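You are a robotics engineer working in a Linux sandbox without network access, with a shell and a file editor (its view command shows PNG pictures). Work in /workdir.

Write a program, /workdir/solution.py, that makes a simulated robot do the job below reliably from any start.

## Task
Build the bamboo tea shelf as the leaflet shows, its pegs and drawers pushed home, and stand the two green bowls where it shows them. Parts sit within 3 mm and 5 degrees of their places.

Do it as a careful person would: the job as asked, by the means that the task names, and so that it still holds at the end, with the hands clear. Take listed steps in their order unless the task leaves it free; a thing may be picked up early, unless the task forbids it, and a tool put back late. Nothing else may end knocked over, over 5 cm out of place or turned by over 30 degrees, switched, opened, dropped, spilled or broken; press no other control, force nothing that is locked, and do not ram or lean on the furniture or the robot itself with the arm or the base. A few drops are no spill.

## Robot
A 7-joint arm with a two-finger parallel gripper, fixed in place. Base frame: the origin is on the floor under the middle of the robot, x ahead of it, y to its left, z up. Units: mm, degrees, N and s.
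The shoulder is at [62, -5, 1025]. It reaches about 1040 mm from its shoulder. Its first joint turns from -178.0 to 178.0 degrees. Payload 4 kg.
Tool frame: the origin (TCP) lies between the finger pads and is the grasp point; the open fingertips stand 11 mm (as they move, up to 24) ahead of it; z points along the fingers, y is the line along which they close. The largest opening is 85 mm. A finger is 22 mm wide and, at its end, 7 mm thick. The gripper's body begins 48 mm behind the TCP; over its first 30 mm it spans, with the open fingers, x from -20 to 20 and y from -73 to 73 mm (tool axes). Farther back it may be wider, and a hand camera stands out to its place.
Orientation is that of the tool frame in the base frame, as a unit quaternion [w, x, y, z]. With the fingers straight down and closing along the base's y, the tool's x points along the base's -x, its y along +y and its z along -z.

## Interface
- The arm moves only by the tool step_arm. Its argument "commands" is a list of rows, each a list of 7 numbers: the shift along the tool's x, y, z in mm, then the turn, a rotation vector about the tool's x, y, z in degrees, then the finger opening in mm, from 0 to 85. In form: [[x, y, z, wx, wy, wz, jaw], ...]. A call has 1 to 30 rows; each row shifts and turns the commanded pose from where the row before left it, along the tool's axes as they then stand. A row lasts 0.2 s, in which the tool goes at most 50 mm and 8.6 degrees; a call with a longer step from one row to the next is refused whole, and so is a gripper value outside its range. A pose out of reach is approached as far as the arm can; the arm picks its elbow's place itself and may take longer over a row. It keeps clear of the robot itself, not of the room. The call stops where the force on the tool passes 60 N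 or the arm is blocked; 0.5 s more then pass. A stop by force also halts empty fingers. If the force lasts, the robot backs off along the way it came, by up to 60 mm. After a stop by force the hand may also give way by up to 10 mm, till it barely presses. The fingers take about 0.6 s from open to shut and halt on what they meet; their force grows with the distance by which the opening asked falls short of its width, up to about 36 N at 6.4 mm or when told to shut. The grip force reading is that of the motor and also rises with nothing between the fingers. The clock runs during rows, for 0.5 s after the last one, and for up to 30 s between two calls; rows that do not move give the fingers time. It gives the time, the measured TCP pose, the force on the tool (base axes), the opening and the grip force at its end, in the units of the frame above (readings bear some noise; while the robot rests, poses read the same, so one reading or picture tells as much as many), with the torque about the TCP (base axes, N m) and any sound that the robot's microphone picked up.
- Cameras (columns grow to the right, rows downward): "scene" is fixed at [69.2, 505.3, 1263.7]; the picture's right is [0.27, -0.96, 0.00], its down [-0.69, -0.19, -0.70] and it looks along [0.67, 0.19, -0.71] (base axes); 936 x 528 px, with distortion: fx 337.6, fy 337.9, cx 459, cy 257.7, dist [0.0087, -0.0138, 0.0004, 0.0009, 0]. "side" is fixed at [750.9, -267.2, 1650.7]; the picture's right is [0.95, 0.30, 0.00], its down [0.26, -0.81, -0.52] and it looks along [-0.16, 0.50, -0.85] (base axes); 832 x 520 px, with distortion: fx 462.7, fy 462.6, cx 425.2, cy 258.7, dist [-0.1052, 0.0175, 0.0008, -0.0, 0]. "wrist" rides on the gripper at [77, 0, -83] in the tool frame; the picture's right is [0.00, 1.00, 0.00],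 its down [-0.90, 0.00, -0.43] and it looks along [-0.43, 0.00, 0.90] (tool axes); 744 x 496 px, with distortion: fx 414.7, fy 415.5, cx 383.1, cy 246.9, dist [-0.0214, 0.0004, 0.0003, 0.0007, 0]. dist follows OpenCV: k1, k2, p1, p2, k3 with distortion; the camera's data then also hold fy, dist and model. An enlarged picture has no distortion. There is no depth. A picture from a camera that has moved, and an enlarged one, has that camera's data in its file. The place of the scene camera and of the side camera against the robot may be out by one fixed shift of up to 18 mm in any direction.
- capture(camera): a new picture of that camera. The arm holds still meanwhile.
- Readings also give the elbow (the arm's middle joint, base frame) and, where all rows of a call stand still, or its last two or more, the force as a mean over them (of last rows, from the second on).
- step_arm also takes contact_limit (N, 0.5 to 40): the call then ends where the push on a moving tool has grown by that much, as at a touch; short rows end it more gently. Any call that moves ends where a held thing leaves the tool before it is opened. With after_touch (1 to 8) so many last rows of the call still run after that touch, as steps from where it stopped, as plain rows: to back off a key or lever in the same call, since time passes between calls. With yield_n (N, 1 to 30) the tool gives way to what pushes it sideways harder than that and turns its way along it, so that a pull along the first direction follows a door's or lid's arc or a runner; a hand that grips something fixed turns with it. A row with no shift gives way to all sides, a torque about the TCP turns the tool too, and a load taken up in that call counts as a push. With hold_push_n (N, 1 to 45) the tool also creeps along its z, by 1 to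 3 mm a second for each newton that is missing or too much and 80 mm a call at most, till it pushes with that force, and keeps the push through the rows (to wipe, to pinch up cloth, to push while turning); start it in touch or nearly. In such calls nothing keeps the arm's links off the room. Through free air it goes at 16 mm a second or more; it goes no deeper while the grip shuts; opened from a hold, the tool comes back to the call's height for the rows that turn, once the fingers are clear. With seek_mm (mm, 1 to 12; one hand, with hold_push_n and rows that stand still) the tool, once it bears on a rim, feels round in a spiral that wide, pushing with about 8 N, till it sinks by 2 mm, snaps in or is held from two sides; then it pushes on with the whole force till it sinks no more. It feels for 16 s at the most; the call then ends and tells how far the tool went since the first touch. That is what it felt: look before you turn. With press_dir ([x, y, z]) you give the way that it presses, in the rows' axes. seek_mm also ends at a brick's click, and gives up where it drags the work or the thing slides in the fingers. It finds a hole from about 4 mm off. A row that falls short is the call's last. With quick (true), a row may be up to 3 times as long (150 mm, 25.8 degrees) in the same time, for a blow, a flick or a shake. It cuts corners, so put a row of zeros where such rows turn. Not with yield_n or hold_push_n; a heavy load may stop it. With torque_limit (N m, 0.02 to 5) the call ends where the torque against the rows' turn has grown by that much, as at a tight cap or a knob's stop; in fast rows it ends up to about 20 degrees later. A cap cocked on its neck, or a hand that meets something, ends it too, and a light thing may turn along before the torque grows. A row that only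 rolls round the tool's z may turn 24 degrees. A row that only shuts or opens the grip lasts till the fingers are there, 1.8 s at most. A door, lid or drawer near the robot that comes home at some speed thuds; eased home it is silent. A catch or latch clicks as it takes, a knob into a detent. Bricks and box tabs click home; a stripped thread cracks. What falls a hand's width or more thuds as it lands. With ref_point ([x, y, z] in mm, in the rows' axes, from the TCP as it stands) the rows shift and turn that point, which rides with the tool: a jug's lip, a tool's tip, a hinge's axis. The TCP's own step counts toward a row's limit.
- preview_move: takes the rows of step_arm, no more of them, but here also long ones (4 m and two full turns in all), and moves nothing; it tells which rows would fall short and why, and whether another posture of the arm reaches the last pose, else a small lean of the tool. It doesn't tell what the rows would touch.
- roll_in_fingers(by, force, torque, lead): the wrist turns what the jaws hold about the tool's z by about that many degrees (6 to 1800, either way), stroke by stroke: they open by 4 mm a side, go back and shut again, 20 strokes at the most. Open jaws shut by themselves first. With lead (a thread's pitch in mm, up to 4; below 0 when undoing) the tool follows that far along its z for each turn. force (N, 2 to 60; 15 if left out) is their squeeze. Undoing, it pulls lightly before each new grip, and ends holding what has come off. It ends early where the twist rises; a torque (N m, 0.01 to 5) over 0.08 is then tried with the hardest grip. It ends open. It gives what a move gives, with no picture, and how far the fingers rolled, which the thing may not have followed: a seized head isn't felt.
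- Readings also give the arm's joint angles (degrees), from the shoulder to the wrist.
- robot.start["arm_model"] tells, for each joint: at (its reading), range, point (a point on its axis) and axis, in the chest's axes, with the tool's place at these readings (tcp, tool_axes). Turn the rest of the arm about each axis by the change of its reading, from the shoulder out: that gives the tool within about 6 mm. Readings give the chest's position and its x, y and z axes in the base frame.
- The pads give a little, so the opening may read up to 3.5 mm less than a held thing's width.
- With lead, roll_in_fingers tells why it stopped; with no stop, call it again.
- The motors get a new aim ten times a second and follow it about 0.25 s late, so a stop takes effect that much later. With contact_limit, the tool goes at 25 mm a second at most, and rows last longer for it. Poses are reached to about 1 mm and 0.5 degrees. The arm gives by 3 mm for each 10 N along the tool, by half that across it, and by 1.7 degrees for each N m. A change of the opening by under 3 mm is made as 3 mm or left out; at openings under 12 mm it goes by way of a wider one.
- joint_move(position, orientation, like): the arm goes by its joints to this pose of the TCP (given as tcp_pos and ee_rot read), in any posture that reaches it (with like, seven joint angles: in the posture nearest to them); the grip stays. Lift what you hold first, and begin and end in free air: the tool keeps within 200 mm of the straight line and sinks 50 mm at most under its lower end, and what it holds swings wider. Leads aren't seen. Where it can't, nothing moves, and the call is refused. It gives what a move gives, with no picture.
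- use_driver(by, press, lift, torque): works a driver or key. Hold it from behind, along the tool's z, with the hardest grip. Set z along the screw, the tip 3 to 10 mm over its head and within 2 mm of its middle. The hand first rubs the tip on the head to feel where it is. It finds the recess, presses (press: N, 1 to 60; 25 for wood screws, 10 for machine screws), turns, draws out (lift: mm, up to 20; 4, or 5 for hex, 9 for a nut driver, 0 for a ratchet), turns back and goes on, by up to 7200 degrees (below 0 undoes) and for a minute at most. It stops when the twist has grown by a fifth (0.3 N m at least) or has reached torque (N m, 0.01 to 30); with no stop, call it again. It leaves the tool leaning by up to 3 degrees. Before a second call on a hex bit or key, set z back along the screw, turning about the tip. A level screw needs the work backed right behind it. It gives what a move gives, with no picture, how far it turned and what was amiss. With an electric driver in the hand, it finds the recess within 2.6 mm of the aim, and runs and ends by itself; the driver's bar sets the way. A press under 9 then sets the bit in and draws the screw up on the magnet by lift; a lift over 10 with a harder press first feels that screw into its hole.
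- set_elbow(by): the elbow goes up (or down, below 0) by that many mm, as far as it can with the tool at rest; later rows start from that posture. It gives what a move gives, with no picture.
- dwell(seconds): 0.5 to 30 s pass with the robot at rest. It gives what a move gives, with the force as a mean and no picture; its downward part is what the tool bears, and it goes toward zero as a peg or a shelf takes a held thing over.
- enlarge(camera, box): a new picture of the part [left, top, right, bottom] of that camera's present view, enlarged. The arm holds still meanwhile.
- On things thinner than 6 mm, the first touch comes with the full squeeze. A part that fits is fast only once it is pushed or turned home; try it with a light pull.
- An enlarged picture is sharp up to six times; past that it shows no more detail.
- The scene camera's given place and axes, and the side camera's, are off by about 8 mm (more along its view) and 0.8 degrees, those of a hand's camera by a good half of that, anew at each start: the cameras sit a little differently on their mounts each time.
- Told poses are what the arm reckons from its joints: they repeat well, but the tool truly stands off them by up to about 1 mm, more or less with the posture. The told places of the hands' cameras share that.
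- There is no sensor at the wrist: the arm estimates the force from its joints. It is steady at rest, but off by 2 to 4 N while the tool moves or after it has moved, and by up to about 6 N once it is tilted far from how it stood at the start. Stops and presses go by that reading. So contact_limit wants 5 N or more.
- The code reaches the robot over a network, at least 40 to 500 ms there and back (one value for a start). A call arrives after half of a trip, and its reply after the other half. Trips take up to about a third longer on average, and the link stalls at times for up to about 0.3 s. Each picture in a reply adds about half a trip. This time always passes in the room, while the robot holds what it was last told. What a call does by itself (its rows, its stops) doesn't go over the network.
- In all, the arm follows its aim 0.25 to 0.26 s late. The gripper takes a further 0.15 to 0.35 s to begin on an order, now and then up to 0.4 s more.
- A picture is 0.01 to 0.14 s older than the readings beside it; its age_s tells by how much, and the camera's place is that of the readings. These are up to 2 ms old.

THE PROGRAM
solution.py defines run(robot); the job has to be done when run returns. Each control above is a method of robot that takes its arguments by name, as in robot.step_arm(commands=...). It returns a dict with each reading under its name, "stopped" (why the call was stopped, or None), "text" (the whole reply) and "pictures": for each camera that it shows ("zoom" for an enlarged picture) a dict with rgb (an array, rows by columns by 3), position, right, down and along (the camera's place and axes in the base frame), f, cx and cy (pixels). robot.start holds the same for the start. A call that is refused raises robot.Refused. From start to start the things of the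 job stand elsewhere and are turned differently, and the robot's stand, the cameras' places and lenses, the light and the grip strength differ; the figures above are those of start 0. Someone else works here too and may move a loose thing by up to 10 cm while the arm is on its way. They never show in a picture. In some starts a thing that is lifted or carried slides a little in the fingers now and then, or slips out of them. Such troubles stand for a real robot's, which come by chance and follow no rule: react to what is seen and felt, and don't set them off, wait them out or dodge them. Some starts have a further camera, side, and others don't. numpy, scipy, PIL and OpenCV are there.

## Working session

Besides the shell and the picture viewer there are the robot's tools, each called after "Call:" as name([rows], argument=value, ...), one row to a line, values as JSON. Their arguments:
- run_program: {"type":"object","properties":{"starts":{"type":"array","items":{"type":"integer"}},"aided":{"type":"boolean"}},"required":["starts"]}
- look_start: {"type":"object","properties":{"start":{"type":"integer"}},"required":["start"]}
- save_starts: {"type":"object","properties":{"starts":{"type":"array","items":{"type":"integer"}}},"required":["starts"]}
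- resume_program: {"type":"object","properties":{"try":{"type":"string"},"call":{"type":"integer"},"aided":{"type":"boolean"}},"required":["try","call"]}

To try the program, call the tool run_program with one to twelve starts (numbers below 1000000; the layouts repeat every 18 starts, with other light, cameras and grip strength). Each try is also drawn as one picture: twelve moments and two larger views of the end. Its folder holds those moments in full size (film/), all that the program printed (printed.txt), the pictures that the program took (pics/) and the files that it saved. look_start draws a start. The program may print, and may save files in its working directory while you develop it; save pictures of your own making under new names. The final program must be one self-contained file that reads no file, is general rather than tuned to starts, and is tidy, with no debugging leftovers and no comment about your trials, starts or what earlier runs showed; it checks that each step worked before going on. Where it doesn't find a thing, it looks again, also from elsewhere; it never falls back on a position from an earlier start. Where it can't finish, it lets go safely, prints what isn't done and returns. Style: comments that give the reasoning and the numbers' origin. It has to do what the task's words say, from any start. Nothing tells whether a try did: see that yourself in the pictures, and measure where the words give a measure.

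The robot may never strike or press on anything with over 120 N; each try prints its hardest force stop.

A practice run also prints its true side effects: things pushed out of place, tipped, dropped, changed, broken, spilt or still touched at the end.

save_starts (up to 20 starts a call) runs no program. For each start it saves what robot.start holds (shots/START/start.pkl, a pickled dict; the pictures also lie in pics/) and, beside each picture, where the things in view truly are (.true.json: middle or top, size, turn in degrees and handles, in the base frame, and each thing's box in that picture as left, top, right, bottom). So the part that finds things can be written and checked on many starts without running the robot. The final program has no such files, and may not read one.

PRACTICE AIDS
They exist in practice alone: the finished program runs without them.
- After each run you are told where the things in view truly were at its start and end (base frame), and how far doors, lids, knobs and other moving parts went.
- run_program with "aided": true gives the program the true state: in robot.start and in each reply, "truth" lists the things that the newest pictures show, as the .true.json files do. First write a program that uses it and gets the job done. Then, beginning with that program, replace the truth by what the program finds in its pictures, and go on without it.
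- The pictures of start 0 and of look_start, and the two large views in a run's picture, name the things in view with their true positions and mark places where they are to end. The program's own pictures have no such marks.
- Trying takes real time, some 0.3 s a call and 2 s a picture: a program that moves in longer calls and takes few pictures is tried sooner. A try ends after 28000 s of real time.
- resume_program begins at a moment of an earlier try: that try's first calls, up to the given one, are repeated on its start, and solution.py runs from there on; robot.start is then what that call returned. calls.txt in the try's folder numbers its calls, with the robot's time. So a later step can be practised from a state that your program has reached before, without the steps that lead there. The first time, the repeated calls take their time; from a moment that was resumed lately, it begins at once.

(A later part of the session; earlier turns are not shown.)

```bash
cd /workdir; wc -l src/*.py; cat src/10_geometry.py src/20_kit.py
```

```text
   207 src/10_geometry.py
   242 src/20_kit.py
   371 src/30_vision.py
   225 src/50_arm.py
   238 src/60_job.py
   254 src/70_survey.py
   450 src/80_build.py
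   149 src/90_main.py
  2136 total
import collections
import contextlib
import functools
import itertools

import cv2
import numpy as np
from scipy import ndimage
from scipy.spatial import ConvexHull, cKDTree
from scipy.spatial.transform import Rotation

# ------------------------------------------------------------------ poses
# A pose is a 4 x 4 matrix; lengths are mm, angles degrees.

EX, EY, EZ = np.eye(3)


def unit(v):
    v = np.asarray(v, float)
    return v / np.maximum(np.linalg.norm(v, axis=-1, keepdims=True), 1e-12)


def pose(rot=None, at=(0, 0, 0)):
    T = np.eye(4)
    if rot is not None:
        T[:3, :3] = rot
    T[:3, 3] = at
    return T


def shift(x=0.0, y=0.0, z=0.0):
    return pose(None, (x, y, z))


def turn(axis, degrees):
    return pose(Rotation.from_rotvec(unit(axis) * np.radians(degrees)).as_matrix())


def raised(T, height):
    return shift(z=height) @ T


def backed(T, way):
    return T @ shift(z=-way)


def inv(T):
    return pose(T[:3, :3].T, -T[:3, :3].T @ T[:3, 3])


def apply(T, points):
    return np.asarray(points, float) @ T[:3, :3].T + T[:3, 3]


def rotvec(R):
    return np.degrees(Rotation.from_matrix(R[:3, :3]).as_rotvec())


def small_pose(d):
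    """The pose of a shift d[:3] and a rotation vector d[3:]."""
    return pose(Rotation.from_rotvec(np.radians(d[3:])).as_matrix(), d[:3])


def difference(A, B):
    """Shift and rotation vector that lead from pose A to pose B, in A's axes."""
    D = inv(A) @ B
    return np.r_[D[:3, 3], rotvec(D)]


def distance(A, B):
    d = difference(A, B)
    return np.linalg.norm(d[:3]), np.linalg.norm(d[3:])


def blend(path, step):
    """The poses of a path, with more between them so that they lie a step (or a quarter as many degrees) apart."""
    poses = [path[0]]
    for A, B in zip(path, path[1:]):
        d = difference(A, B)
        count = int(max(np.linalg.norm(d[:3]), 4 * np.linalg.norm(d[3:])) / step) + 1
        poses += [A @ small_pose(d * (i + 1) / count) for i in range(count)]
    return poses


def heading(v):
    return np.degrees(np.arctan2(v[1], v[0]))


def lean(T):
    """The angle between a pose's z axis and the vertical."""
    return np.degrees(np.arccos(np.clip(T[2, 2], -1, 1)))


def wrap(degrees):
    return (degrees + 180) % 360 - 180


# ------------------------------------------------------------------ shapes

def box(x0, x1, y0, y1, z0, z1):
    return np.array(list(itertools.product((x0, x1), (y0, y1), (z0, z1))), float)


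def prism(outline, axis, lo, hi):
    """A convex outline, given in the two other axes, drawn out along an axis."""
    return np.vstack([np.insert(np.array(outline, float), axis, end, axis=1) for end in (lo, hi)])


def ring(radius, level, axis=2, centre=(0, 0), sides=32):
    a = np.arange(sides) * 2 * np.pi / sides
    flat = np.c_[np.cos(a), np.sin(a)] * radius + centre
    return np.insert(flat, axis, level, axis=1)


def slotted(x0, x1, y0, y1, z0, z1, slots, y_mid, width, length):
    """A board with through slots across it at the x places `slots`, as boxes."""
    a, b = y_mid - length / 2, y_mid + length / 2
    cuts = [x0] + [x + s * width / 2 for x in slots for s in (-1, 1)] + [x1]
    return [box(x0, x1, y0, a, z0, z1), box(x0, x1, b, y1, z0, z1)] + [
        box(lo, hi, a, b, z0, z1) for lo, hi in zip(cuts[::2], cuts[1::2])]


class Shape:
    """A rigid thing as a union of convex pieces, each with a colour.

    It knows the points along its visible edges (for fitting it to pictures),
    which sight lines it blocks and how near a point is to it.
    """

    def __init__(self, pieces, spacing=2.0, circles=()):
        self.colours = [c for c, _ in pieces]
        self.pieces = [np.asarray(v, float) for _, v in pieces]
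        self.corners = np.vstack(self.pieces)
        self.lo, self.hi = self.corners.min(0), self.corners.max(0)
        self.middle = (self.lo + self.hi) / 2
        self.radius = np.linalg.norm(self.corners - self.middle, axis=1).max()
        hulls = [ConvexHull(v) for v in self.pieces]
        self.planes = [np.unique(np.round(h.equations, 6), axis=0) for h in hulls]
        if spacing:
            self._sample_edges(hulls, spacing, circles)

    def _sample_edges(self, hulls, spacing, circles):
        rows = []
        for hull in hulls:
            for i, simplex in enumerate(hull.simplices):
                for k, j in enumerate(hull.neighbors[i]):
                    n1, n2 = hull.equations[i, :3], hull.equations[j, :3]
                    if j < i or n1 @ n2 > 0.9999:
                        continue
                    a, b = hull.points[np.delete(simplex, k)]
                    count = max(1, int(np.linalg.norm(b - a) / spacing))
                    for t in (np.arange(count) + 0.5) / count:
                        rows.append(np.r_[a + t * (b - a), unit(b - a), n1, n2])
        rows = np.array(rows)
        # Seams between pieces are no edges: round a true edge the solid fills
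        # clearly less, or clearly more, than half a circle.
        a = (np.arange(24) + 0.5) * np.pi / 12
        u, v = rows[:, 6:9], np.cross(rows[:, 3:6], rows[:, 6:9])
        probes = rows[:, None, :3] + 0.2 * (np.cos(a)[:, None] * u[:, None] + np.sin(a)[:, None] * v[:, None])
        filled = (self.gap(probes.reshape(-1, 3)) < 0).reshape(len(rows), -1).mean(1)
        # The facets of a round piece show only where they form its outline.
        facet = (np.sum(rows[:, 6:9] * rows[:, 9:12], 1) > 0.9) & (filled < 0.55)
        keep = facet | (filled < 0.42) | ((filled > 0.58) & (filled < 0.95))
        rows, facet, hollow = rows[keep], facet[keep], filled[keep] > 0.58
        # Sharp edges are eased by about half a millimetre, so they show a little inside the corner.
        rows[:, :3] -= 0.12 * (rows[:, 6:9] + rows[:, 9:12]) * ~(facet | hollow)[:, None]
        for circle in circles:
            along = unit(np.roll(circle, -1, 0) - np.roll(circle, 1, 0))
            rows = np.vstack([rows, np.c_[circle, along, np.zeros((len(circle), 6))]])
            facet, hollow = (np.r_[flag, np.zeros(len(circle), bool)] for flag in (facet, hollow))
        self.points, self.along = rows[:, :3], rows[:, 3:6]
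        self.normal_a, self.normal_b = rows[:, 6:9], rows[:, 9:12]
        self.facet, self.hollow = facet, hollow

    @staticmethod
    def union(placed):
        """One shape out of several, each at a pose."""
        whole = Shape([(c, apply(T, v)) for shape, T in placed for c, v in zip(shape.colours, shape.pieces)], 0)
        whole.points = np.vstack([apply(T, shape.points) for shape, T in placed])
        for name in ("along", "normal_a", "normal_b"):
            setattr(whole, name, np.vstack([getattr(shape, name) @ T[:3, :3].T for shape, T in placed]))
        for name in ("facet", "hollow"):
            setattr(whole, name, np.concatenate([getattr(shape, name) for shape, _ in placed]))
        return whole

    def gap(self, points):
        """How far points lie outside (below 0: inside); near corners it errs low."""
        return np.min([(points @ p[:, :3].T + p[:, 3]).max(1) for p in self.planes], axis=0)

    def blocks(self, points, eye, grow=-0.2):
        """Which of the lines from points to the eye pass through the shape."""
        rays = eye - points
        t = np.clip(np.sum((self.middle - points) * rays, 1) / np.sum(rays * rays, 1), 0, 1)
        near = np.linalg.norm(points + t[:, None] * rays - self.middle, axis=1) < self.radius + 2 * max(grow, 0)
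        hit = np.zeros(len(points), bool)
        if not near.any():
            return hit
        points, rays = points[near], rays[near]
        for p in self.planes:
            height, rate = points @ p[:, :3].T + p[:, 3] - grow, rays @ p[:, :3].T
            rate = np.where(np.abs(rate) < 1e-9, 1e-9, rate)
            cross = -height / rate
            enter = np.where(rate < 0, cross, 0).max(1).clip(0)
            leave = np.where(rate > 0, cross, 1).min(1)
            hit[near] |= enter < leave
        return hit

# ------------------------------------------------------------------ the kit
# Sizes are measured on the parts; places are taken from the leaflet's drawings.
# Each part's frame is the shelf's as it is built: x to the right seen from the
# front, y to the back, z up, with the origin on the face that the part rests on.

BAMBOO, WALNUT, GREEN, BRASS, GREY, PRINT = range(6)

SLOT_W, SLOT_L = 11.0, 31.0
LOW_X = (-115.0, 0.0, 115.0)      # the short uprights along the plinth
TALL_X = (-90.0, 30.0)            # the tall uprights along the long board
ROW_Y = 10.0                      # the row of slots, behind the plinth's middle
SHEET = turn(EX, 60.5)            # the leaflet's sheet, which leans back on its stand


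def tenon(z_root, z_end):
    """A 30 x 10 mm tenon, its two narrow sides chamfered at the end."""
    z_bevel = z_end - np.sign(z_end - z_root) * 1.5
    return prism([(-15, z_root), (15, z_root), (15, z_bevel), (13.5, z_end), (-13.5, z_end), (-15, z_bevel)], 0, -5, 5)


def coloured(colour, pieces):
    return [(colour, piece) for piece in pieces]


def knob(radius_a, y_a, radius_b, y_b):
    return np.vstack([ring(r, y, 1, (0, 22.5), 16) for r, y in ((radius_a, y_a), (radius_b, y_b))])


SHAPES = {
    "plinth": Shape(coloured(WALNUT, slotted(-138, 138, -45, 45, 0, 20, LOW_X, ROW_Y, SLOT_W, SLOT_L)
                             + [box(-138, 138, 39, 45, 20, 30)]), 3.0),
    "short upright": Shape(coloured(BAMBOO, [box(-5, 5, -28, 28, 0, 44), tenon(0, -9), tenon(44, 53)])),
    "tall upright": Shape(coloured(BAMBOO, [
        box(-5, 5, -28, 28, 0, 70), tenon(0, -9), box(-5, 5, -15, 15, 70, 79.5),
        box(-5, 5, -15, -4.7, 79.5, 89.3), box(-5, 5, 4.7, 15, 79.5, 89.3), tenon(89.3, 100)])),
    "long board": Shape(coloured(BAMBOO, slotted(-130, 130, -28, 28, 0, 10, sorted(LOW_X + TALL_X), 0, SLOT_W, SLOT_L)), 3.0),
    "short board": Shape(coloured(BAMBOO, slotted(-88, 88, -28, 28, 0, 10, (-60, 60), 0, SLOT_W, SLOT_L)), 3.0),
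    "peg": Shape(coloured(WALNUT, [
        box(-15, 0, -8, 8, 0, 17),
        prism([(0, -4), (26, -4), (32, -2.5), (32, 2.5), (26, 4), (0, 4)], 2, 0, 8)]), 1.0),
    "drawer": Shape([(WALNUT, box(-51.5, 51.5, -28, -23, 3, 43))] + coloured(BAMBOO, [
        box(-51.5, 51.5, -28, 28, 0, 3), box(-51.5, 51.5, 24.5, 28, 3, 42),
        box(-51.5, -48, -23, 24.5, 3, 42), box(48, 51.5, -23, 24.5, 3, 42)]) + coloured(BRASS, [
        knob(4, -28, 4, -33), knob(4, -33, 7, -36), knob(7, -36, 7, -45)])),
    "bowl": Shape(coloured(GREEN, [np.vstack([ring(15.5, 0), ring(15.5, 4)]), np.vstack([ring(15.5, 4), ring(25, 32)])]),
                  circles=[ring(22.5, 32, sides=48)]),
    # The two grey boards that the parts come on; each has its origin on the table under its middle.
    "rack": Shape(coloured(GREY, [box(-130, 130, -145, 145, 0, 8), box(-111, 111, -19, 39, 8, 18)]), 4.0),
    "mat": Shape(coloured(GREY, [box(-135, 135, -145, 145, 0, 8)]), 4.0),
    # The leaflet with its stand, the origin in the middle of its lower edge. It is found by its largest
    # drawing, the shelf from above.
    "leaflet": Shape(coloured(PRINT, [prism([(0, 0), (151, 267), (195, 267), (195, 0)], 0, -212, 212)]), 0),
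    "drawing": Shape([(colour, apply(SHEET, piece)) for colour, piece in (
        (WALNUT, box(8, 191, 18, 78, -0.6, 0)), (BAMBOO, box(13.5, 185.5, 36, 73.5, 0, 0.6)),
        (GREEN, box(70, 90, 45, 65, 0, 0.3)))], 3.0, [apply(SHEET, ring(16.5, 0.7, centre=(x, 55))) for x in (79.5, 158)]),
}
FIXTURES = ("rack", "mat", "leaflet")
FRAME = ("plinth", "short upright", "long board", "tall upright", "short board")

# How many of each there are, the large ones first: what they cover need not be searched again.
LOOSE = {"long board": 1, "short board": 1, "tall upright": 2, "drawer": 2, "short upright": 3, "bowl": 2, "peg": 2}

SAME = np.eye(4)


def flipped(height):
    return shift(z=height) @ turn(EX, 180)


# The turns after which a part looks and fits the same.
TWINS = {
    "short upright": [a @ b for a in (SAME, turn(EZ, 180)) for b in (SAME, flipped(44))],
    "tall upright": [SAME, turn(EZ, 180)],
    "long board": [SAME, flipped(10)],
    "short board": [a @ b for a in (SAME, turn(EZ, 180)) for b in (SAME, flipped(10))],
    "bowl": [turn(EZ, a) for a in range(0, 360, 15)],
}

# The ways in which a part can lie: first as it is built, then as it may come to rest after a fall.
RESTS = {
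    "short upright": [SAME, turn(EY, 90)],
    "tall upright": [SAME, turn(EY, 90)],
    "peg": [SAME, turn(EX, 90), turn(EX, -90), turn(EX, 180), turn(EY, -90)],
    "drawer": [SAME, turn(EX, -90), turn(EX, 180), turn(EY, 90), turn(EY, -90)],
    "bowl": [SAME, turn(EX, 180), turn(EX, 71)],
}

# Of these, the ways in which it stands firmly enough to be set down.
STAGE_RESTS = {**RESTS, "short upright": [turn(EY, 90)], "tall upright": [turn(EY, 90)]}

# A fallen part may also lean on something.
TILTS = [turn(axis, angle) for angle in (15, -15, 35, -35) for axis in (EX, EY)]

# Where a part can be set down to be taken anew: the parts of the grey boards that are flat.
SPOTS = {"rack": [(x, y) for x in (-65, 0, 65) for y in (-84, 92)], "mat": [(75, y) for y in (-80, 0, 80)]}


class Step:
    """A part's place in the shelf's axes and its way into it.

    way: the direction in which it goes home, in its own axes.
    engage: how far from home it first meets the parts of the kinds `base`.
    short: how far from home the fingers let go of it; it is pushed from there.
    """

    def __init__(self, kind, place, base, engage, way=-EZ, short=0.0):
        self.kind, self.place, self.base = kind, place, base
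        self.engage, self.way, self.short = engage, way, short
        self.level = way[2] == 0
        # A part that slides in is held just above the surface that it will rest on: a peg has 1.3 mm of
        # play in height, a drawer 2 mm.
        self.lift = shift(z=0.6 * self.level)
        self.hover = self.out(engage + (6 if self.level else 13))
        self.approach = [raised(self.hover, 30), self.hover, self.out(short)]

    def out(self, by):
        """The part's pose that far short of home, in the axes that it has at home."""
        return self.lift @ shift(*(-by * self.way))


def leaning(kind, place, sway):
    """A place in the shelf's axes with the upper frame swayed along the shelf. The joints' play lets the tall
    uprights (70 mm high, 10 thick) tip on their shoulders till the short board is about 10 mm over."""
    if kind == "tall upright":
        return raised(place, abs(sway) / 14) @ turn(EY, np.degrees(sway / 70))
    return shift(sway * (place[2, 3] - 74) / 70, 0, abs(sway) / 7) @ place if place[2, 3] > 100 else place


# The leaflet's steps 2 to 8; in step 1 the plinth stays where it lies.
STEPS = (
    [Step("short upright", shift(x, ROW_Y, 20), ["plinth"], 9) for x in LOW_X]
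    + [Step("long board", shift(0, ROW_Y, 64), ["short upright"], 9)]
    + [Step("tall upright", shift(x, ROW_Y, 74), ["long board"], 9) for x in TALL_X]
    + [Step("short board", shift(-30, ROW_Y, 144), ["tall upright"], 30)]
    + [Step("peg", shift(x, ROW_Y, 154) @ turn(EZ, yaw), ["tall upright", "short board"], 32, EX, 14)
       for x, yaw in ((-95, 0), (35, 180))]
    + [Step("drawer", shift(x, ROW_Y, 20), ["short upright", "long board"], 56, EY, 40) for x in (-57.5, 57.5)]
    + [Step("bowl", shift(x, ROW_Y, z), FRAME, 0) for x, z in ((88, 74), (-30, 154))])


# ------------------------------------------------------------------ the hand

CAMERA_IN_TOOL = pose(np.array([[0, 1, 0], [-0.903, 0, -0.429], [-0.429, 0, 0.903]]).T, (77, 0, -83.3))


def tip_reach(gap):
    """How far the fingertips stand ahead of the TCP: 11 mm open, 24 mm nearly shut,
    on the arc of the fingers' 57 mm links."""
    return np.sqrt(57.15 ** 2 - (gap / 2 - 5.4) ** 2) - 33.0


def finger_pieces(gap):
    """Each finger's pad, its carrier, and its linkage. The linkage's outer joint swings on a 32 mm link, so the
    hand, 146 mm wide there when open, is still 126 mm wide when shut."""
    g, tip = gap / 2, tip_reach(gap)
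    swing = np.radians(33.7) - np.arcsin((g - 5.4) / 57.15)
    y, z = 30.6 + 31.7 * np.cos(swing), -83.5 + 31.7 * np.sin(swing)
    one = [box(-11, 11, g, g + 7, tip - 38, tip),
           prism([(g + 7, tip - 3), (g + 12, tip - 7), (g + 17, tip - 34), (g + 30, tip - 46), (g + 30, tip - 58),
                  (g + 1, tip - 52), (g + 1, tip - 38)], 0, -11, 11),
           prism([(g + 2, tip - 46), (g + 8, tip - 39), (g + 32, tip - 49), (y + 9, z + 4), (y + 9, z - 6),
                  (38, -100), (8, -100)], 0, -20, 20)]
    return one + [piece * (1, -1, 1) for piece in one]


@functools.lru_cache(64)
def finger_shape(gap):
    return Shape(coloured(GREY, finger_pieces(gap)), 0)


def skin(pieces, spacing):
    """Points about `spacing` apart all over the surfaces of convex pieces."""
    points = []
    for piece in pieces:
        for a, b, c in piece[ConvexHull(piece).simplices]:
            n = int(max(np.linalg.norm(b - a), np.linalg.norm(c - a), np.linalg.norm(c - b)) / spacing) + 1
            i, j = np.nonzero(np.add.outer(np.arange(n + 1), np.arange(n + 1)) <= n)
            points.append(a + np.outer(i / n, b - a) + np.outer(j / n, c - a))
    points = np.vstack(points)
    return points[np.unique(np.round(points / (0.7 * spacing)), axis=0, return_index=True)[1]]


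# The gripper's body, the wrist behind it, and the hand camera on its bracket.
HAND_BODY = skin([box(-20, 20, -40, 40, -80, -48), np.vstack([ring(40, -78, sides=12), ring(50, -310, sides=12)]),
                  box(45, 110, -25, 25, -125, -68), box(30, 90, -48, 48, -205, -135)], 10)


@functools.lru_cache(None)
def hand_points(gap):
    """Points on the whole hand with the fingers that far open, in the tool's axes."""
    pieces = finger_pieces(gap)
    return np.vstack([skin(pieces[0::3], 3.5), skin(pieces[1::3], 5), skin(pieces[2::3], 9), HAND_BODY])


# Where the pads may bear on a part: the point between them, the axis along which they close, the width
# there, how far the fingertips may reach past the point (the best first), and a cost against other pinches.
PINCHES = {
    "short upright": [((0, 0, 32), EY, 56, (12, 3, -2, -6), 0)],
    "tall upright": [((0, 0, 58), EY, 56, (12, 3, -2, -6), 0)],
    "long board": [((x, 0, 5), EY, 56, (9, 4) if x else (4, 1), abs(x) / 25) for x in (0, -20, 20, -40, 40)],
    "short board": [((x, 0, 5), EY, 56, (8, 4), abs(x) / 25) for x in (0, -20, 20, -40, 40)],
    "peg": [((-12, 0, 8.5), EY, 16, (4.5, 2, -1), 0), ((-7.5, 0, 8.5), EY, 16, (4.5, 1, -2, -4), 0.5),
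            ((-7.5, 0, 8.5), EZ, 17, (5, 1, -3), 0.5), ((-7.5, 0, 8.5), EX, 15, (-2,), 3),
            ((14, 0, 4), EY, 8, (2, 0), 3), ((14, 0, 4), EZ, 8, (2, 0), 3)],
    "drawer": [((0, -42, 22.5), EX, 14, (9, 6), 0.5)]
    + [((x, -25.5, 34), EY, 5, (10, 5), 0) for x in (-28, 28)]
    + [((x, -9, 34), EX, 3.5, (10, 5), 0.2) for x in (-49.75, 49.75)]
    + [((x, 0, 28), EY, 56, (12, 4), 0.2) for x in (-22, 22)],
    "bowl": [((0, 0, 30), EY, 49.5, (12, 8), 0)],
}


class Grip:
    """A pose of the tool in a part's axes, with the part's width between the pads."""

    def __init__(self, kind, tool, width, opening, cost):
        self.kind, self.tool, self.width, self.opening, self.cost = kind, tool, width, opening, cost
        self.round = kind == "bowl" or (kind, width) == ("drawer", 14)

    def feels_right(self, gap):
        """The pads give by up to 3.5 mm, and empty fingers shut to 0."""
        return max(self.width - 4, 1.5) < gap < self.width + 3

    def fits(self):
        """Whether only the pads touch the part, and the open hand gets on and off it."""
        def room(way, gap):
            return SHAPES[self.kind].gap(apply(backed(self.tool, way), hand_points(round(gap)))).min()
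        return room(0, self.width + 3) > 0.5 and all(room(way, self.opening) > 1.5 for way in (0, 12, 25))


@functools.lru_cache(None)
def grips(kind):
    """Every pinch from every side, ten degrees apart, with the camera one way round or the other."""
    found = []
    for point, axis, width, depths, cost in PINCHES[kind]:
        for angle, y, (rank, depth) in itertools.product(range(0, 360, 10), (axis, -axis), enumerate(depths)):
            z = apply(turn(axis, angle), np.roll(axis, 1))
            tool = pose(np.c_[np.cross(y, z), y, z], point + z * (depth - tip_reach(width)))
            # The fingers open by 17 mm more than the width; by 9 mm where there is no room for that.
            found += [Grip(kind, tool, width, width + extra, cost + 0.5 * rank + (extra < 10)) for extra in (17, 9)]
    return found
```

```bash
cd /workdir; cat src/30_vision.py
```

```text
# ------------------------------------------------------------------ pictures

class Lens:
    """What a camera's pictures share: the correction of its told place and axes, and its colour cast."""

    def __init__(self):
        self.fix, self.cast = np.eye(4), np.zeros(2)

    def balance(self, views):
        """The brighter half of a picture from high up is mostly the grey table."""
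        self.cast = np.median([np.median(v.hue[v.brightness > np.median(v.brightness)], 0) for v in views], 0)


class View:
    """One picture with its camera. A hand camera's view also knows the tool's pose and the fingers."""

    def __init__(self, picture, lens, tool=None, gap=None):
        self.rgb = np.ascontiguousarray(picture["rgb"][:, :, :3])
        self.height, self.width = self.rgb.shape[:2]
        self.f = np.array([picture["f"], picture.get("fy", picture["f"])], float)
        self.centre = np.array([picture["cx"], picture["cy"]], float)
        self.dist = np.array(picture.get("dist", np.zeros(5)), float)
        axes = np.array([picture["right"], picture["down"], picture["along"]], float).T
        self.told = pose(Rotation.from_matrix(axes).as_matrix(), picture["position"])
        self.lens, self.tool = lens, tool
        self.fingers = None if gap is None else finger_shape(gap)
        self.smooth = cv2.GaussianBlur(self.rgb.astype(np.float32), (0, 0), 0.7)
        self.brightness = self.smooth.mean(2)

    def hue(self):
        """Red against blue, and green against both, as log ratios, which shade hardly changes."""
        return np.log(self.smooth + 6) @ np.float32([[1, -0.5], [0, 1], [-1, -0.5]])

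    def showing(self, colours):
        """The pixels of any of these colours. Grey lies within 0.12 and 0.03 of the cast; the limits are
        midway between it and the parts' hues, and gloss inside a part counts as the part."""
        warm, green = np.moveaxis(self.hue - self.lens.cast, 2, 0)
        wood = (warm > 0.25) | ((warm > 0.03) & (green < -0.022) & (warm - 3 * green > 0.15))
        kinds = {BAMBOO: (warm > 0.22) & (green > -0.01), WALNUT: wood & (green < 0), BRASS: wood,
                 GREEN: (green - 0.3 * warm > 0.065) & (warm < 0.2) & (self.brightness > 18)}
        mask = np.any([kinds[c] for c in set(colours)], 0).astype(np.uint8)
        mask = cv2.morphologyEx(mask, cv2.MORPH_OPEN, np.ones((3, 3)))
        return ndimage.binary_fill_holes(cv2.morphologyEx(mask, cv2.MORPH_CLOSE, np.ones((3, 3))))

    def covered(self, things, colours=None):
        """The pixels on the fingers and on the given shapes at their poses, or on their pieces of some colours."""
        mask = np.zeros((self.height, self.width), np.uint8)
        for shape, T in things + ([(self.fingers, self.tool)] if self.fingers else []):
            for colour, piece in zip(shape.colours, shape.pieces):
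                local = apply(inv(self.pose) @ T, piece)
                if local[:, 2].max() > 10 and (colours is None or colour in colours):
                    cv2.fillConvexPoly(mask, cv2.convexHull(np.int32(np.round(self.pixels(local)))), 1)
        return mask

    def edge_distances(self):
        """For each of eight directions, how far each pixel is from an edge that runs about that way."""
        image = np.uint8(60 * np.log(self.smooth / 8 + 1))
        edge = cv2.Canny(image, 14, 30, L2gradient=True) > 0
        dx, dy = (cv2.Sobel(image, cv2.CV_32F, *order) for order in ((1, 0), (0, 1)))
        across = np.arctan2(2 * np.sum(dx * dy, 2), np.sum(dx * dx - dy * dy, 2)) * 4 / np.pi
        return np.array([cv2.distanceTransform(np.uint8(~(edge & (np.abs((across - k) % 8 - 4) < 0.9))), cv2.DIST_L2, 3)
                         for k in range(8)]).astype(np.float16)

    @property
    def pose(self):
        return self.told @ self.lens.fix

    def pixels(self, local):
        """Pixels of points given in the camera's axes."""
        x, y = (local[..., :2] / np.maximum(local[..., 2:], 1.0)).clip(-2, 2).T
        k1, k2, p1, p2, k3 = self.dist
        r2 = x * x + y * y
        k = 1 + r2 * (k1 + r2 * (k2 + r2 * k3))
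        bent = np.array([x * k + 2 * p1 * x * y + p2 * (r2 + 2 * x * x), y * k + p1 * (r2 + 2 * y * y) + 2 * p2 * x * y])
        return bent.T * self.f + self.centre

    def project(self, points):
        return self.pixels(apply(inv(self.pose), points))

    def inside(self, pixels, margin=0):
        return ((pixels >= margin) & (pixels <= np.array([self.width, self.height]) - 1 - margin)).all(-1)

    def rays(self, pixels):
        K = np.array([[self.f[0], 0, self.centre[0]], [0, self.f[1], self.centre[1]], [0, 0, 1]])
        flat = cv2.undistortPoints(np.asarray(pixels, float).reshape(-1, 1, 2), K, self.dist).reshape(-1, 2)
        return np.c_[flat, np.ones(len(flat))] @ self.pose[:3, :3].T

    def on_level(self, pixels, z):
        rays, eye = self.rays(pixels), self.pose[:3, 3]
        return eye + rays * ((z - eye[2]) / np.minimum(rays[:, 2], -1e-3))[:, None]

    def sample(self, image, pixels):
        shape = pixels.shape[:-1]
        grid = pixels.reshape(shape[0], -1, 2).astype(np.float32)
        out = cv2.remap(image, grid, None, cv2.INTER_LINEAR, borderMode=cv2.BORDER_REPLICATE)
        return out.reshape(shape + image.shape[2:])


class Edges:
    """The edge points of a shape that one view should show, and the picture's edges near them."""

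    def __init__(self, view, shape, T, others, reach):
        self.view, self.shape = view, shape
        eye_world = view.pose[:3, 3]
        eye = apply(inv(T), eye_world)
        sight = eye - shape.points
        outline = np.sum(sight * shape.normal_a, 1) * np.sum(sight * shape.normal_b, 1) < 0
        local = apply(inv(view.pose) @ T, shape.points)
        keep = (outline | ~shape.facet) & (local[:, 2] > 20) & view.inside(view.pixels(local), 3)
        index = np.flatnonzero(keep)
        index = index[~shape.blocks(shape.points[index], eye)]
        for other, place, grow in others + ([(view.fingers, view.tool, 1.5)] if view.fingers else []):
            back = inv(place)
            index = index[~other.blocks(apply(back @ T, shape.points[index]), apply(back, eye_world), grow)]
        self.points, self.count = shape.points[index], len(index)
        if not self.count:
            return
        self.outline, self.hollow = outline[index], shape.hollow[index]
        self.at = view.project(apply(T, self.points))
        step = view.project(apply(T, self.points + 0.5 * shape.along[index])) - self.at
        self.scale = view.f[0] / local[index, 2]
        self.tangent = unit(step)
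        self.normal = self.tangent[:, ::-1] * (1, -1)
        # An edge seen end on has no direction, and two that nearly coincide blur into one.
        self.weight = np.where(self.hollow, 0.3, 1.0) * (np.linalg.norm(step, axis=1) > 0.1 * self.scale)
        i, j = cKDTree(self.at).query_pairs(3 + 1.5 * self.scale.mean(), output_type="ndarray").T
        apart = np.abs(np.sum((self.at[i] - self.at[j]) * self.normal[i], 1))
        twin = (apart < 3) & (np.abs(np.sum(self.normal[i] * self.normal[j], 1)) > 0.95) & (
            np.linalg.norm(np.cross(self.points[i] - self.points[j], shape.along[index[i]]), axis=1) > 1.0)
        crowded = np.zeros(self.count, bool)
        crowded[i[twin]] = crowded[j[twin]] = True
        self.weight *= np.where(crowded, np.where(self.outline, 0.4, 0.1), 1.0)
        self._search(reach)

    def _search(self, reach):
        """Find the colour steps across each edge point: offsets (px) and strengths (0 to 1)."""
        offsets = np.arange(-reach - 1.5, reach + 1.51, 0.5)
        beside = np.array([-1.5, 0, 1.5])
        grid = (self.at[:, None, None] + offsets[None, :, None, None] * self.normal[:, None, None]
                + beside[None, None, :, None] * self.tangent[:, None, None])
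        profile = self.view.sample(self.view.smooth, grid).mean(2)
        change = profile[:, 2:] - profile[:, :-2]
        # Shadows and gloss change the brightness alone, so a change of hue counts for more.
        grey = change.mean(2, keepdims=True)
        slope = np.sqrt(grey[..., 0] ** 2 + 4 * np.mean((change - grey) ** 2, 2))
        left, mid, right = slope[:, :-2], slope[:, 1:-1], slope[:, 2:]
        peak = (mid > left) & (mid >= right)
        place = offsets[2:-2] + 0.25 * (left - right) / np.minimum(left - 2 * mid + right, -1e-6)
        level = mid / (0.03 * profile.mean(2)[:, 2:-2] + 1.5)
        strength = np.where(peak, level ** 2 / (1 + level ** 2), 0)
        strength *= np.sqrt(mid / np.maximum(mid.max(1, keepdims=True), 1e-6))
        best = np.argsort(-strength, 1)[:, :5]
        self.found = np.take_along_axis(place, best, 1)
        self.strength = np.take_along_axis(strength, best, 1)

    def slopes(self, T, lens):
        """How fast each point moves across its edge as the shape at T, and the lens if given, shift and turn."""
        local, steps = inv(self.view.pose) @ T, [small_pose(0.01 * e) for e in np.eye(6)]
        moved = [local @ step for step in steps] + [inv(step) @ local for step in steps if lens]
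        return np.array([np.sum((self.view.pixels(apply(M, self.points)) - self.at) * self.normal, 1) for M in moved]).T / 0.01

    def pull(self, offset, sigma):
        """Each point's way to the picture's edges within about sigma, and its trust in that."""
        miss = self.found - offset[:, None]
        like = self.strength * np.exp(-0.5 * (miss / sigma) ** 2)
        total = like.sum(1)
        return (like * miss).sum(1) / np.maximum(total, 1e-9), self.weight * total / (total + 0.15)


def fit(shape, start, views, spread, others=(), reach=6.0, lens=None):
    """Move a shape till its edges lie on the pictures' edges.

    spread: how far it may be from `start` (three shifts, three turns; its own axes).
    reach: how far (mm) the edges are looked for at first.
    lens: if given, that camera's mounting is fitted too.
    Returns the pose, the share of its edges that was found, and their number.
    """
    T, others, size = start.copy(), list(others), 12 if lens else 6
    # In each posture the arm stands off its told pose in its own way, by up to 1 mm. So the last picture
    # counts as right, and each of the others may slip a little against it.
    slips = np.zeros((len(views), 3))
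    prior = 1 / np.r_[spread, ([6] * 3 + [1] * 3) if lens else [], [0.4] * (slips.size - 3), [0.01] * 3] ** 2
    while True:
        sets = []
        for i, view in enumerate(views):
            scale = view.f[0] / max(60, np.linalg.norm(apply(T, shape.middle) - view.pose[:3, 3]))
            pixels, here = max(2.5, reach * scale), T @ shift(*slips[i])
            edges = Edges(view, shape, here, others, pixels)
            if edges.count >= 8:
                J = np.zeros((edges.count, len(prior)))
                J[:, :size] = edges.slopes(here, lens)
                J[:, size + 3 * i:size + 3 * i + 3] = J[:, :3]
                sets.append((edges, pixels, J))
        if not sets:
            return T, 0.0, 0
        sofar = np.r_[difference(start, T), difference(SAME, lens.fix) if lens else [], slips.ravel()]
        d = np.zeros(len(prior))
        for narrow in (0.6, 0.6, 0.45, 0.45, 0.3, 0.3):
            A, b = np.diag(prior), -prior * (sofar + d)
            for edges, pixels, J in sets:
                sigma = max(0.8, narrow * pixels)
                way, trust = edges.pull(J @ d, sigma)
                # Points along one edge share their errors: about eight count as one.
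                w = trust / (8 * (0.5 * sigma) ** 2)
                A, b = A + J.T @ (J * w[:, None]), b + J.T @ (w * way)
            d += np.linalg.solve(A, b)
        T, slips = T @ small_pose(d[:6]), slips + d[size:].reshape(-1, 3)
        if lens:
            lens.fix = lens.fix @ small_pose(d[6:12])
        if reach < 0.7:
            break
        reach *= 0.55
    found = total = 0.0
    for edges, pixels, J in sets:
        close = np.abs(edges.found - (J @ d)[:, None]) < np.maximum(1.0, 0.5 * edges.scale)[:, None]
        found += np.sum(edges.weight * (close * edges.strength > 0.3).any(1))
        total += edges.weight.sum()
    return T, found / max(total, 1e-6), int(total)


# ------------------------------------------------------------------ finding things

def spaced(points, count):
    """The indices of some of the points, spread as widely as they can be."""
    chosen, apart = [], np.linalg.norm(points - points.mean(0), axis=1)
    for _ in range(min(count, len(points))):
        chosen.append(int(apart.argmax()))
        way = np.linalg.norm(points - points[chosen[-1]], axis=1)
        apart = np.minimum(apart, way) if len(chosen) > 1 else way
    return chosen


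def carve(views, colours, known, lo, hi, step):
    """A grid over a box of space: how many views see these colours at each cell; -1 if any sees another.

    A thing that is known already may hide a cell, and its own colours say nothing.
    """
    def distances(mask):
        return cv2.distanceTransform(np.uint8(~mask), cv2.DIST_L2, 3)

    maps = []
    for view in views:
        covered, alike = (distances(view.covered(known, some) > 0) < 4 for some in (None, colours + [PRINT]))
        maps.append((view, distances(view.showing(colours) & ~alike), distances(covered)))

    def vote(cells, size):
        votes, alive = np.zeros(len(cells), np.int8), np.arange(len(cells))
        for view, to_colour, to_covered in maps:
            local = apply(inv(view.pose), cells[alive])
            pixels = view.pixels(local)
            seen = (local[:, 2] > 30) & view.inside(pixels)
            x, y = np.int32(np.round(pixels[seen])).T
            slack = 0.8 * size * view.f[0] / local[seen, 2]
            near, mute = to_colour[y, x] < slack, to_covered[y, x] < slack
            votes[alive[seen][near]] += 1
            votes[alive[seen][~near & ~mute]] = -1
            alive = alive[votes[alive] >= 0]
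        return votes

    # Blocks of 3 x 3 x 3 cells are tried first; only those that show the colours are looked into.
    size = np.int32(np.ceil((hi - lo) / (3 * step)))
    blocks = vote(lo + step * (3 * np.indices(size).reshape(3, -1).T + 1), 3 * step).reshape(size)
    votes = blocks.repeat(3, 0).repeat(3, 1).repeat(3, 2)
    cells = np.argwhere(votes > 0)
    for first in range(0, len(cells), 200000):
        some = cells[first:first + 200000]
        votes[tuple(some.T)] = vote(lo + step * some, step)
    return votes


def edge_scores(shape, turns, which, places, views, blur):
    """How well the edges of a shape, turned by turns[which] about its middle at `places`, lie on the pictures'."""
    plain = np.flatnonzero(~shape.hollow & ~shape.facet)
    pick = plain[spaced(shape.points[plain], 70)]
    points, along, a, b = (np.einsum("tij,nj->tni", turns, v[pick]) for v in (
        shape.points - shape.middle, shape.along, shape.normal_a, shape.normal_b))
    good, total = np.zeros(len(places)), np.zeros(len(places))
    for view in views:
        R, eye = view.pose[:3, :3], view.pose[:3, 3]
        rows = np.flatnonzero(view.inside(view.project(places)) & ((places - eye) @ R[:, 2] > 50))
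        if not len(rows):
            continue
        t = which[rows]
        sight = points[t] + (places[rows] - eye)[:, None]
        facing = (np.sum(sight * a[t], 2) < 0) | (np.sum(sight * b[t], 2) < 0)
        local, way = (sight @ R).reshape(-1, 3), (along[t] @ R).reshape(-1, 3)
        pixels = view.pixels(local)
        x, y = np.int32(np.round(pixels)).clip(0, (view.width - 1, view.height - 1)).T
        run = way[:, :2] - local[:, :2] * (way[:, 2] / local[:, 2])[:, None]
        direction = np.int32(np.round(np.arctan2(run[:, 1], run[:, 0]) * 8 / np.pi)) % 8
        miss = np.float32(view.edge_distances[direction, y, x]) * local[:, 2] / view.f[0]
        counts = facing & (view.inside(pixels) & (view.covered([])[y, x] == 0)).reshape(facing.shape)
        good[rows] += np.sum(counts * np.exp(-0.5 * (miss / blur) ** 2).reshape(facing.shape), 1)
        total[rows] += counts.sum(1)
    return good / (total + 20)


def guesses(kind, rests, views, known, lo, hi, step=4.0):
    """Likely poses, the best first, for a part whose lowest point lies in the box from lo to hi."""
    shape = SHAPES[kind]
    rim = shape.radius + 2 * step
    origin = np.array(lo) - (rim, rim, 2 * step)
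    votes = carve(views, shape.colours, known, origin, np.array(hi) + (rim, rim, 2 * rim), step)
    cells = np.argwhere(votes >= min(2, len(views)))
    core = np.vstack([v - np.clip(0.4 * (v - v.mean(0)), -4, 4) for v in shape.pieces]) - shape.middle
    core = core[spaced(core, 20)]
    count = int(2 * np.pi * shape.radius / step)
    turns, which, places = [], [], []
    for rest in rests:
        foot = origin + step * cells + (0, 0, apply(rest, shape.corners - shape.middle)[:, 2].min())
        fitting = cells[((foot > np.array(lo) - step / 2) & (foot < np.array(hi) + step / 2)).all(1)]
        for yaw in np.arange(count) * 360 / count:
            R = (turn(EZ, yaw) @ rest)[:3, :3]
            # Two of the twenty points may miss, as at a slot or in a glare; half must be seen.
            left, wrong, right = fitting, np.zeros(len(fitting)), np.zeros(len(fitting))
            for offset in np.int32(np.round(core @ R.T / step)):
                vote = votes[tuple((left + offset).T)]
                wrong, right = wrong + (vote < 0), right + (vote > 0)
                left, wrong, right = left[wrong <= 2], wrong[wrong <= 2], right[wrong <= 2]
            left = left[right > len(core) / 2]
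            which += [len(turns)] * len(left)
            places.append(origin + step * left)
            turns.append(R)
    if not which:
        return []
    some = np.random.default_rng(0).permutation(len(which))[:12000]
    turns, which, places = np.array(turns), np.array(which)[some], np.vstack(places)[some]
    scores = edge_scores(shape, turns, which, places, views, 0.6 * step)
    found = []
    while len(found) < 16 and scores.max() > 0.15:
        best = scores.argmax()
        found.append(pose(turns[which[best]], places[best]) @ shift(*-shape.middle))
        # Poses that differ by little, or only by a twin turn, would end in the same fit.
        alike = np.max([np.einsum("tij,ij->t", turns, (found[-1] @ twin)[:3, :3]) for twin in TWINS.get(kind, [SAME])], 0) > 2.8
        scores[alike[which] & (np.linalg.norm(places - places[best], axis=1) < 0.3 * shape.radius + 2 * step)] = 0
    return found


def best_views(views, point, count):
    """The views that have a point nearest and most nearly in their middle."""
    local = np.array([apply(inv(v.pose), point) for v in views])
    cost = np.linalg.norm(local, axis=1) ** 3 / np.maximum(local[:, 2], 1) ** 2
    return [views[i] for i in np.argsort(cost)[:count] if views[i].inside(views[i].project(point), -60)]


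def find(kind, rests, views, known, lo, hi, step=4.0):
    """The best fit of a part in a box of space: its pose and the share of its edges that was seen."""
    shape = SHAPES[kind]

    def fitted(T):
        near = best_views(views, apply(T, shape.middle), 4)
        T, share, count = fit(shape, T, near, [2 * step] * 3 + [400 / shape.radius] * 3, known, 1.5 * step)
        # Pictures tell a height to 2 % of their distance; a fit that sinks in deeper is a wrong one.
        sunk = lo[2] - apply(T, shape.corners)[:, 2].min()
        if kind in LOOSE and near and sunk > 0.02 * distance(near[0].pose, T)[0]:
            share = 0.0
        return T, share * count / (count + 10), (share - 0.5) * count

    # The flat grey boards hide nothing.
    starts = guesses(kind, rests, views, [(s, at) for s, at, _ in known if GREY not in s.colours], lo, hi, step)[:5]
    best = max(map(fitted, starts), key=lambda f: f[1], default=(None, 0.0))
    if best[1] > 0.4 and kind in LOOSE:
        # Turned over or end for end, a part has much the same outline; the right way explains more edges.
        # A drawer's outline is that of its box, without the knob.
        pivot = shape.middle * (1, 0, 1)
        flips = [best[0] @ shift(*pivot) @ turn(axis, 180) @ shift(*-pivot) for axis in (EX, EY, EZ)]
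        flips = [T for T in flips if max((T[2, :3] @ rest[2, :3] for rest in rests)) > 0.7]
        best = max([best] + [fitted(T) for T in flips], key=lambda f: f[2] * (1.03 if f is best else 1))
    return best[:2]
```

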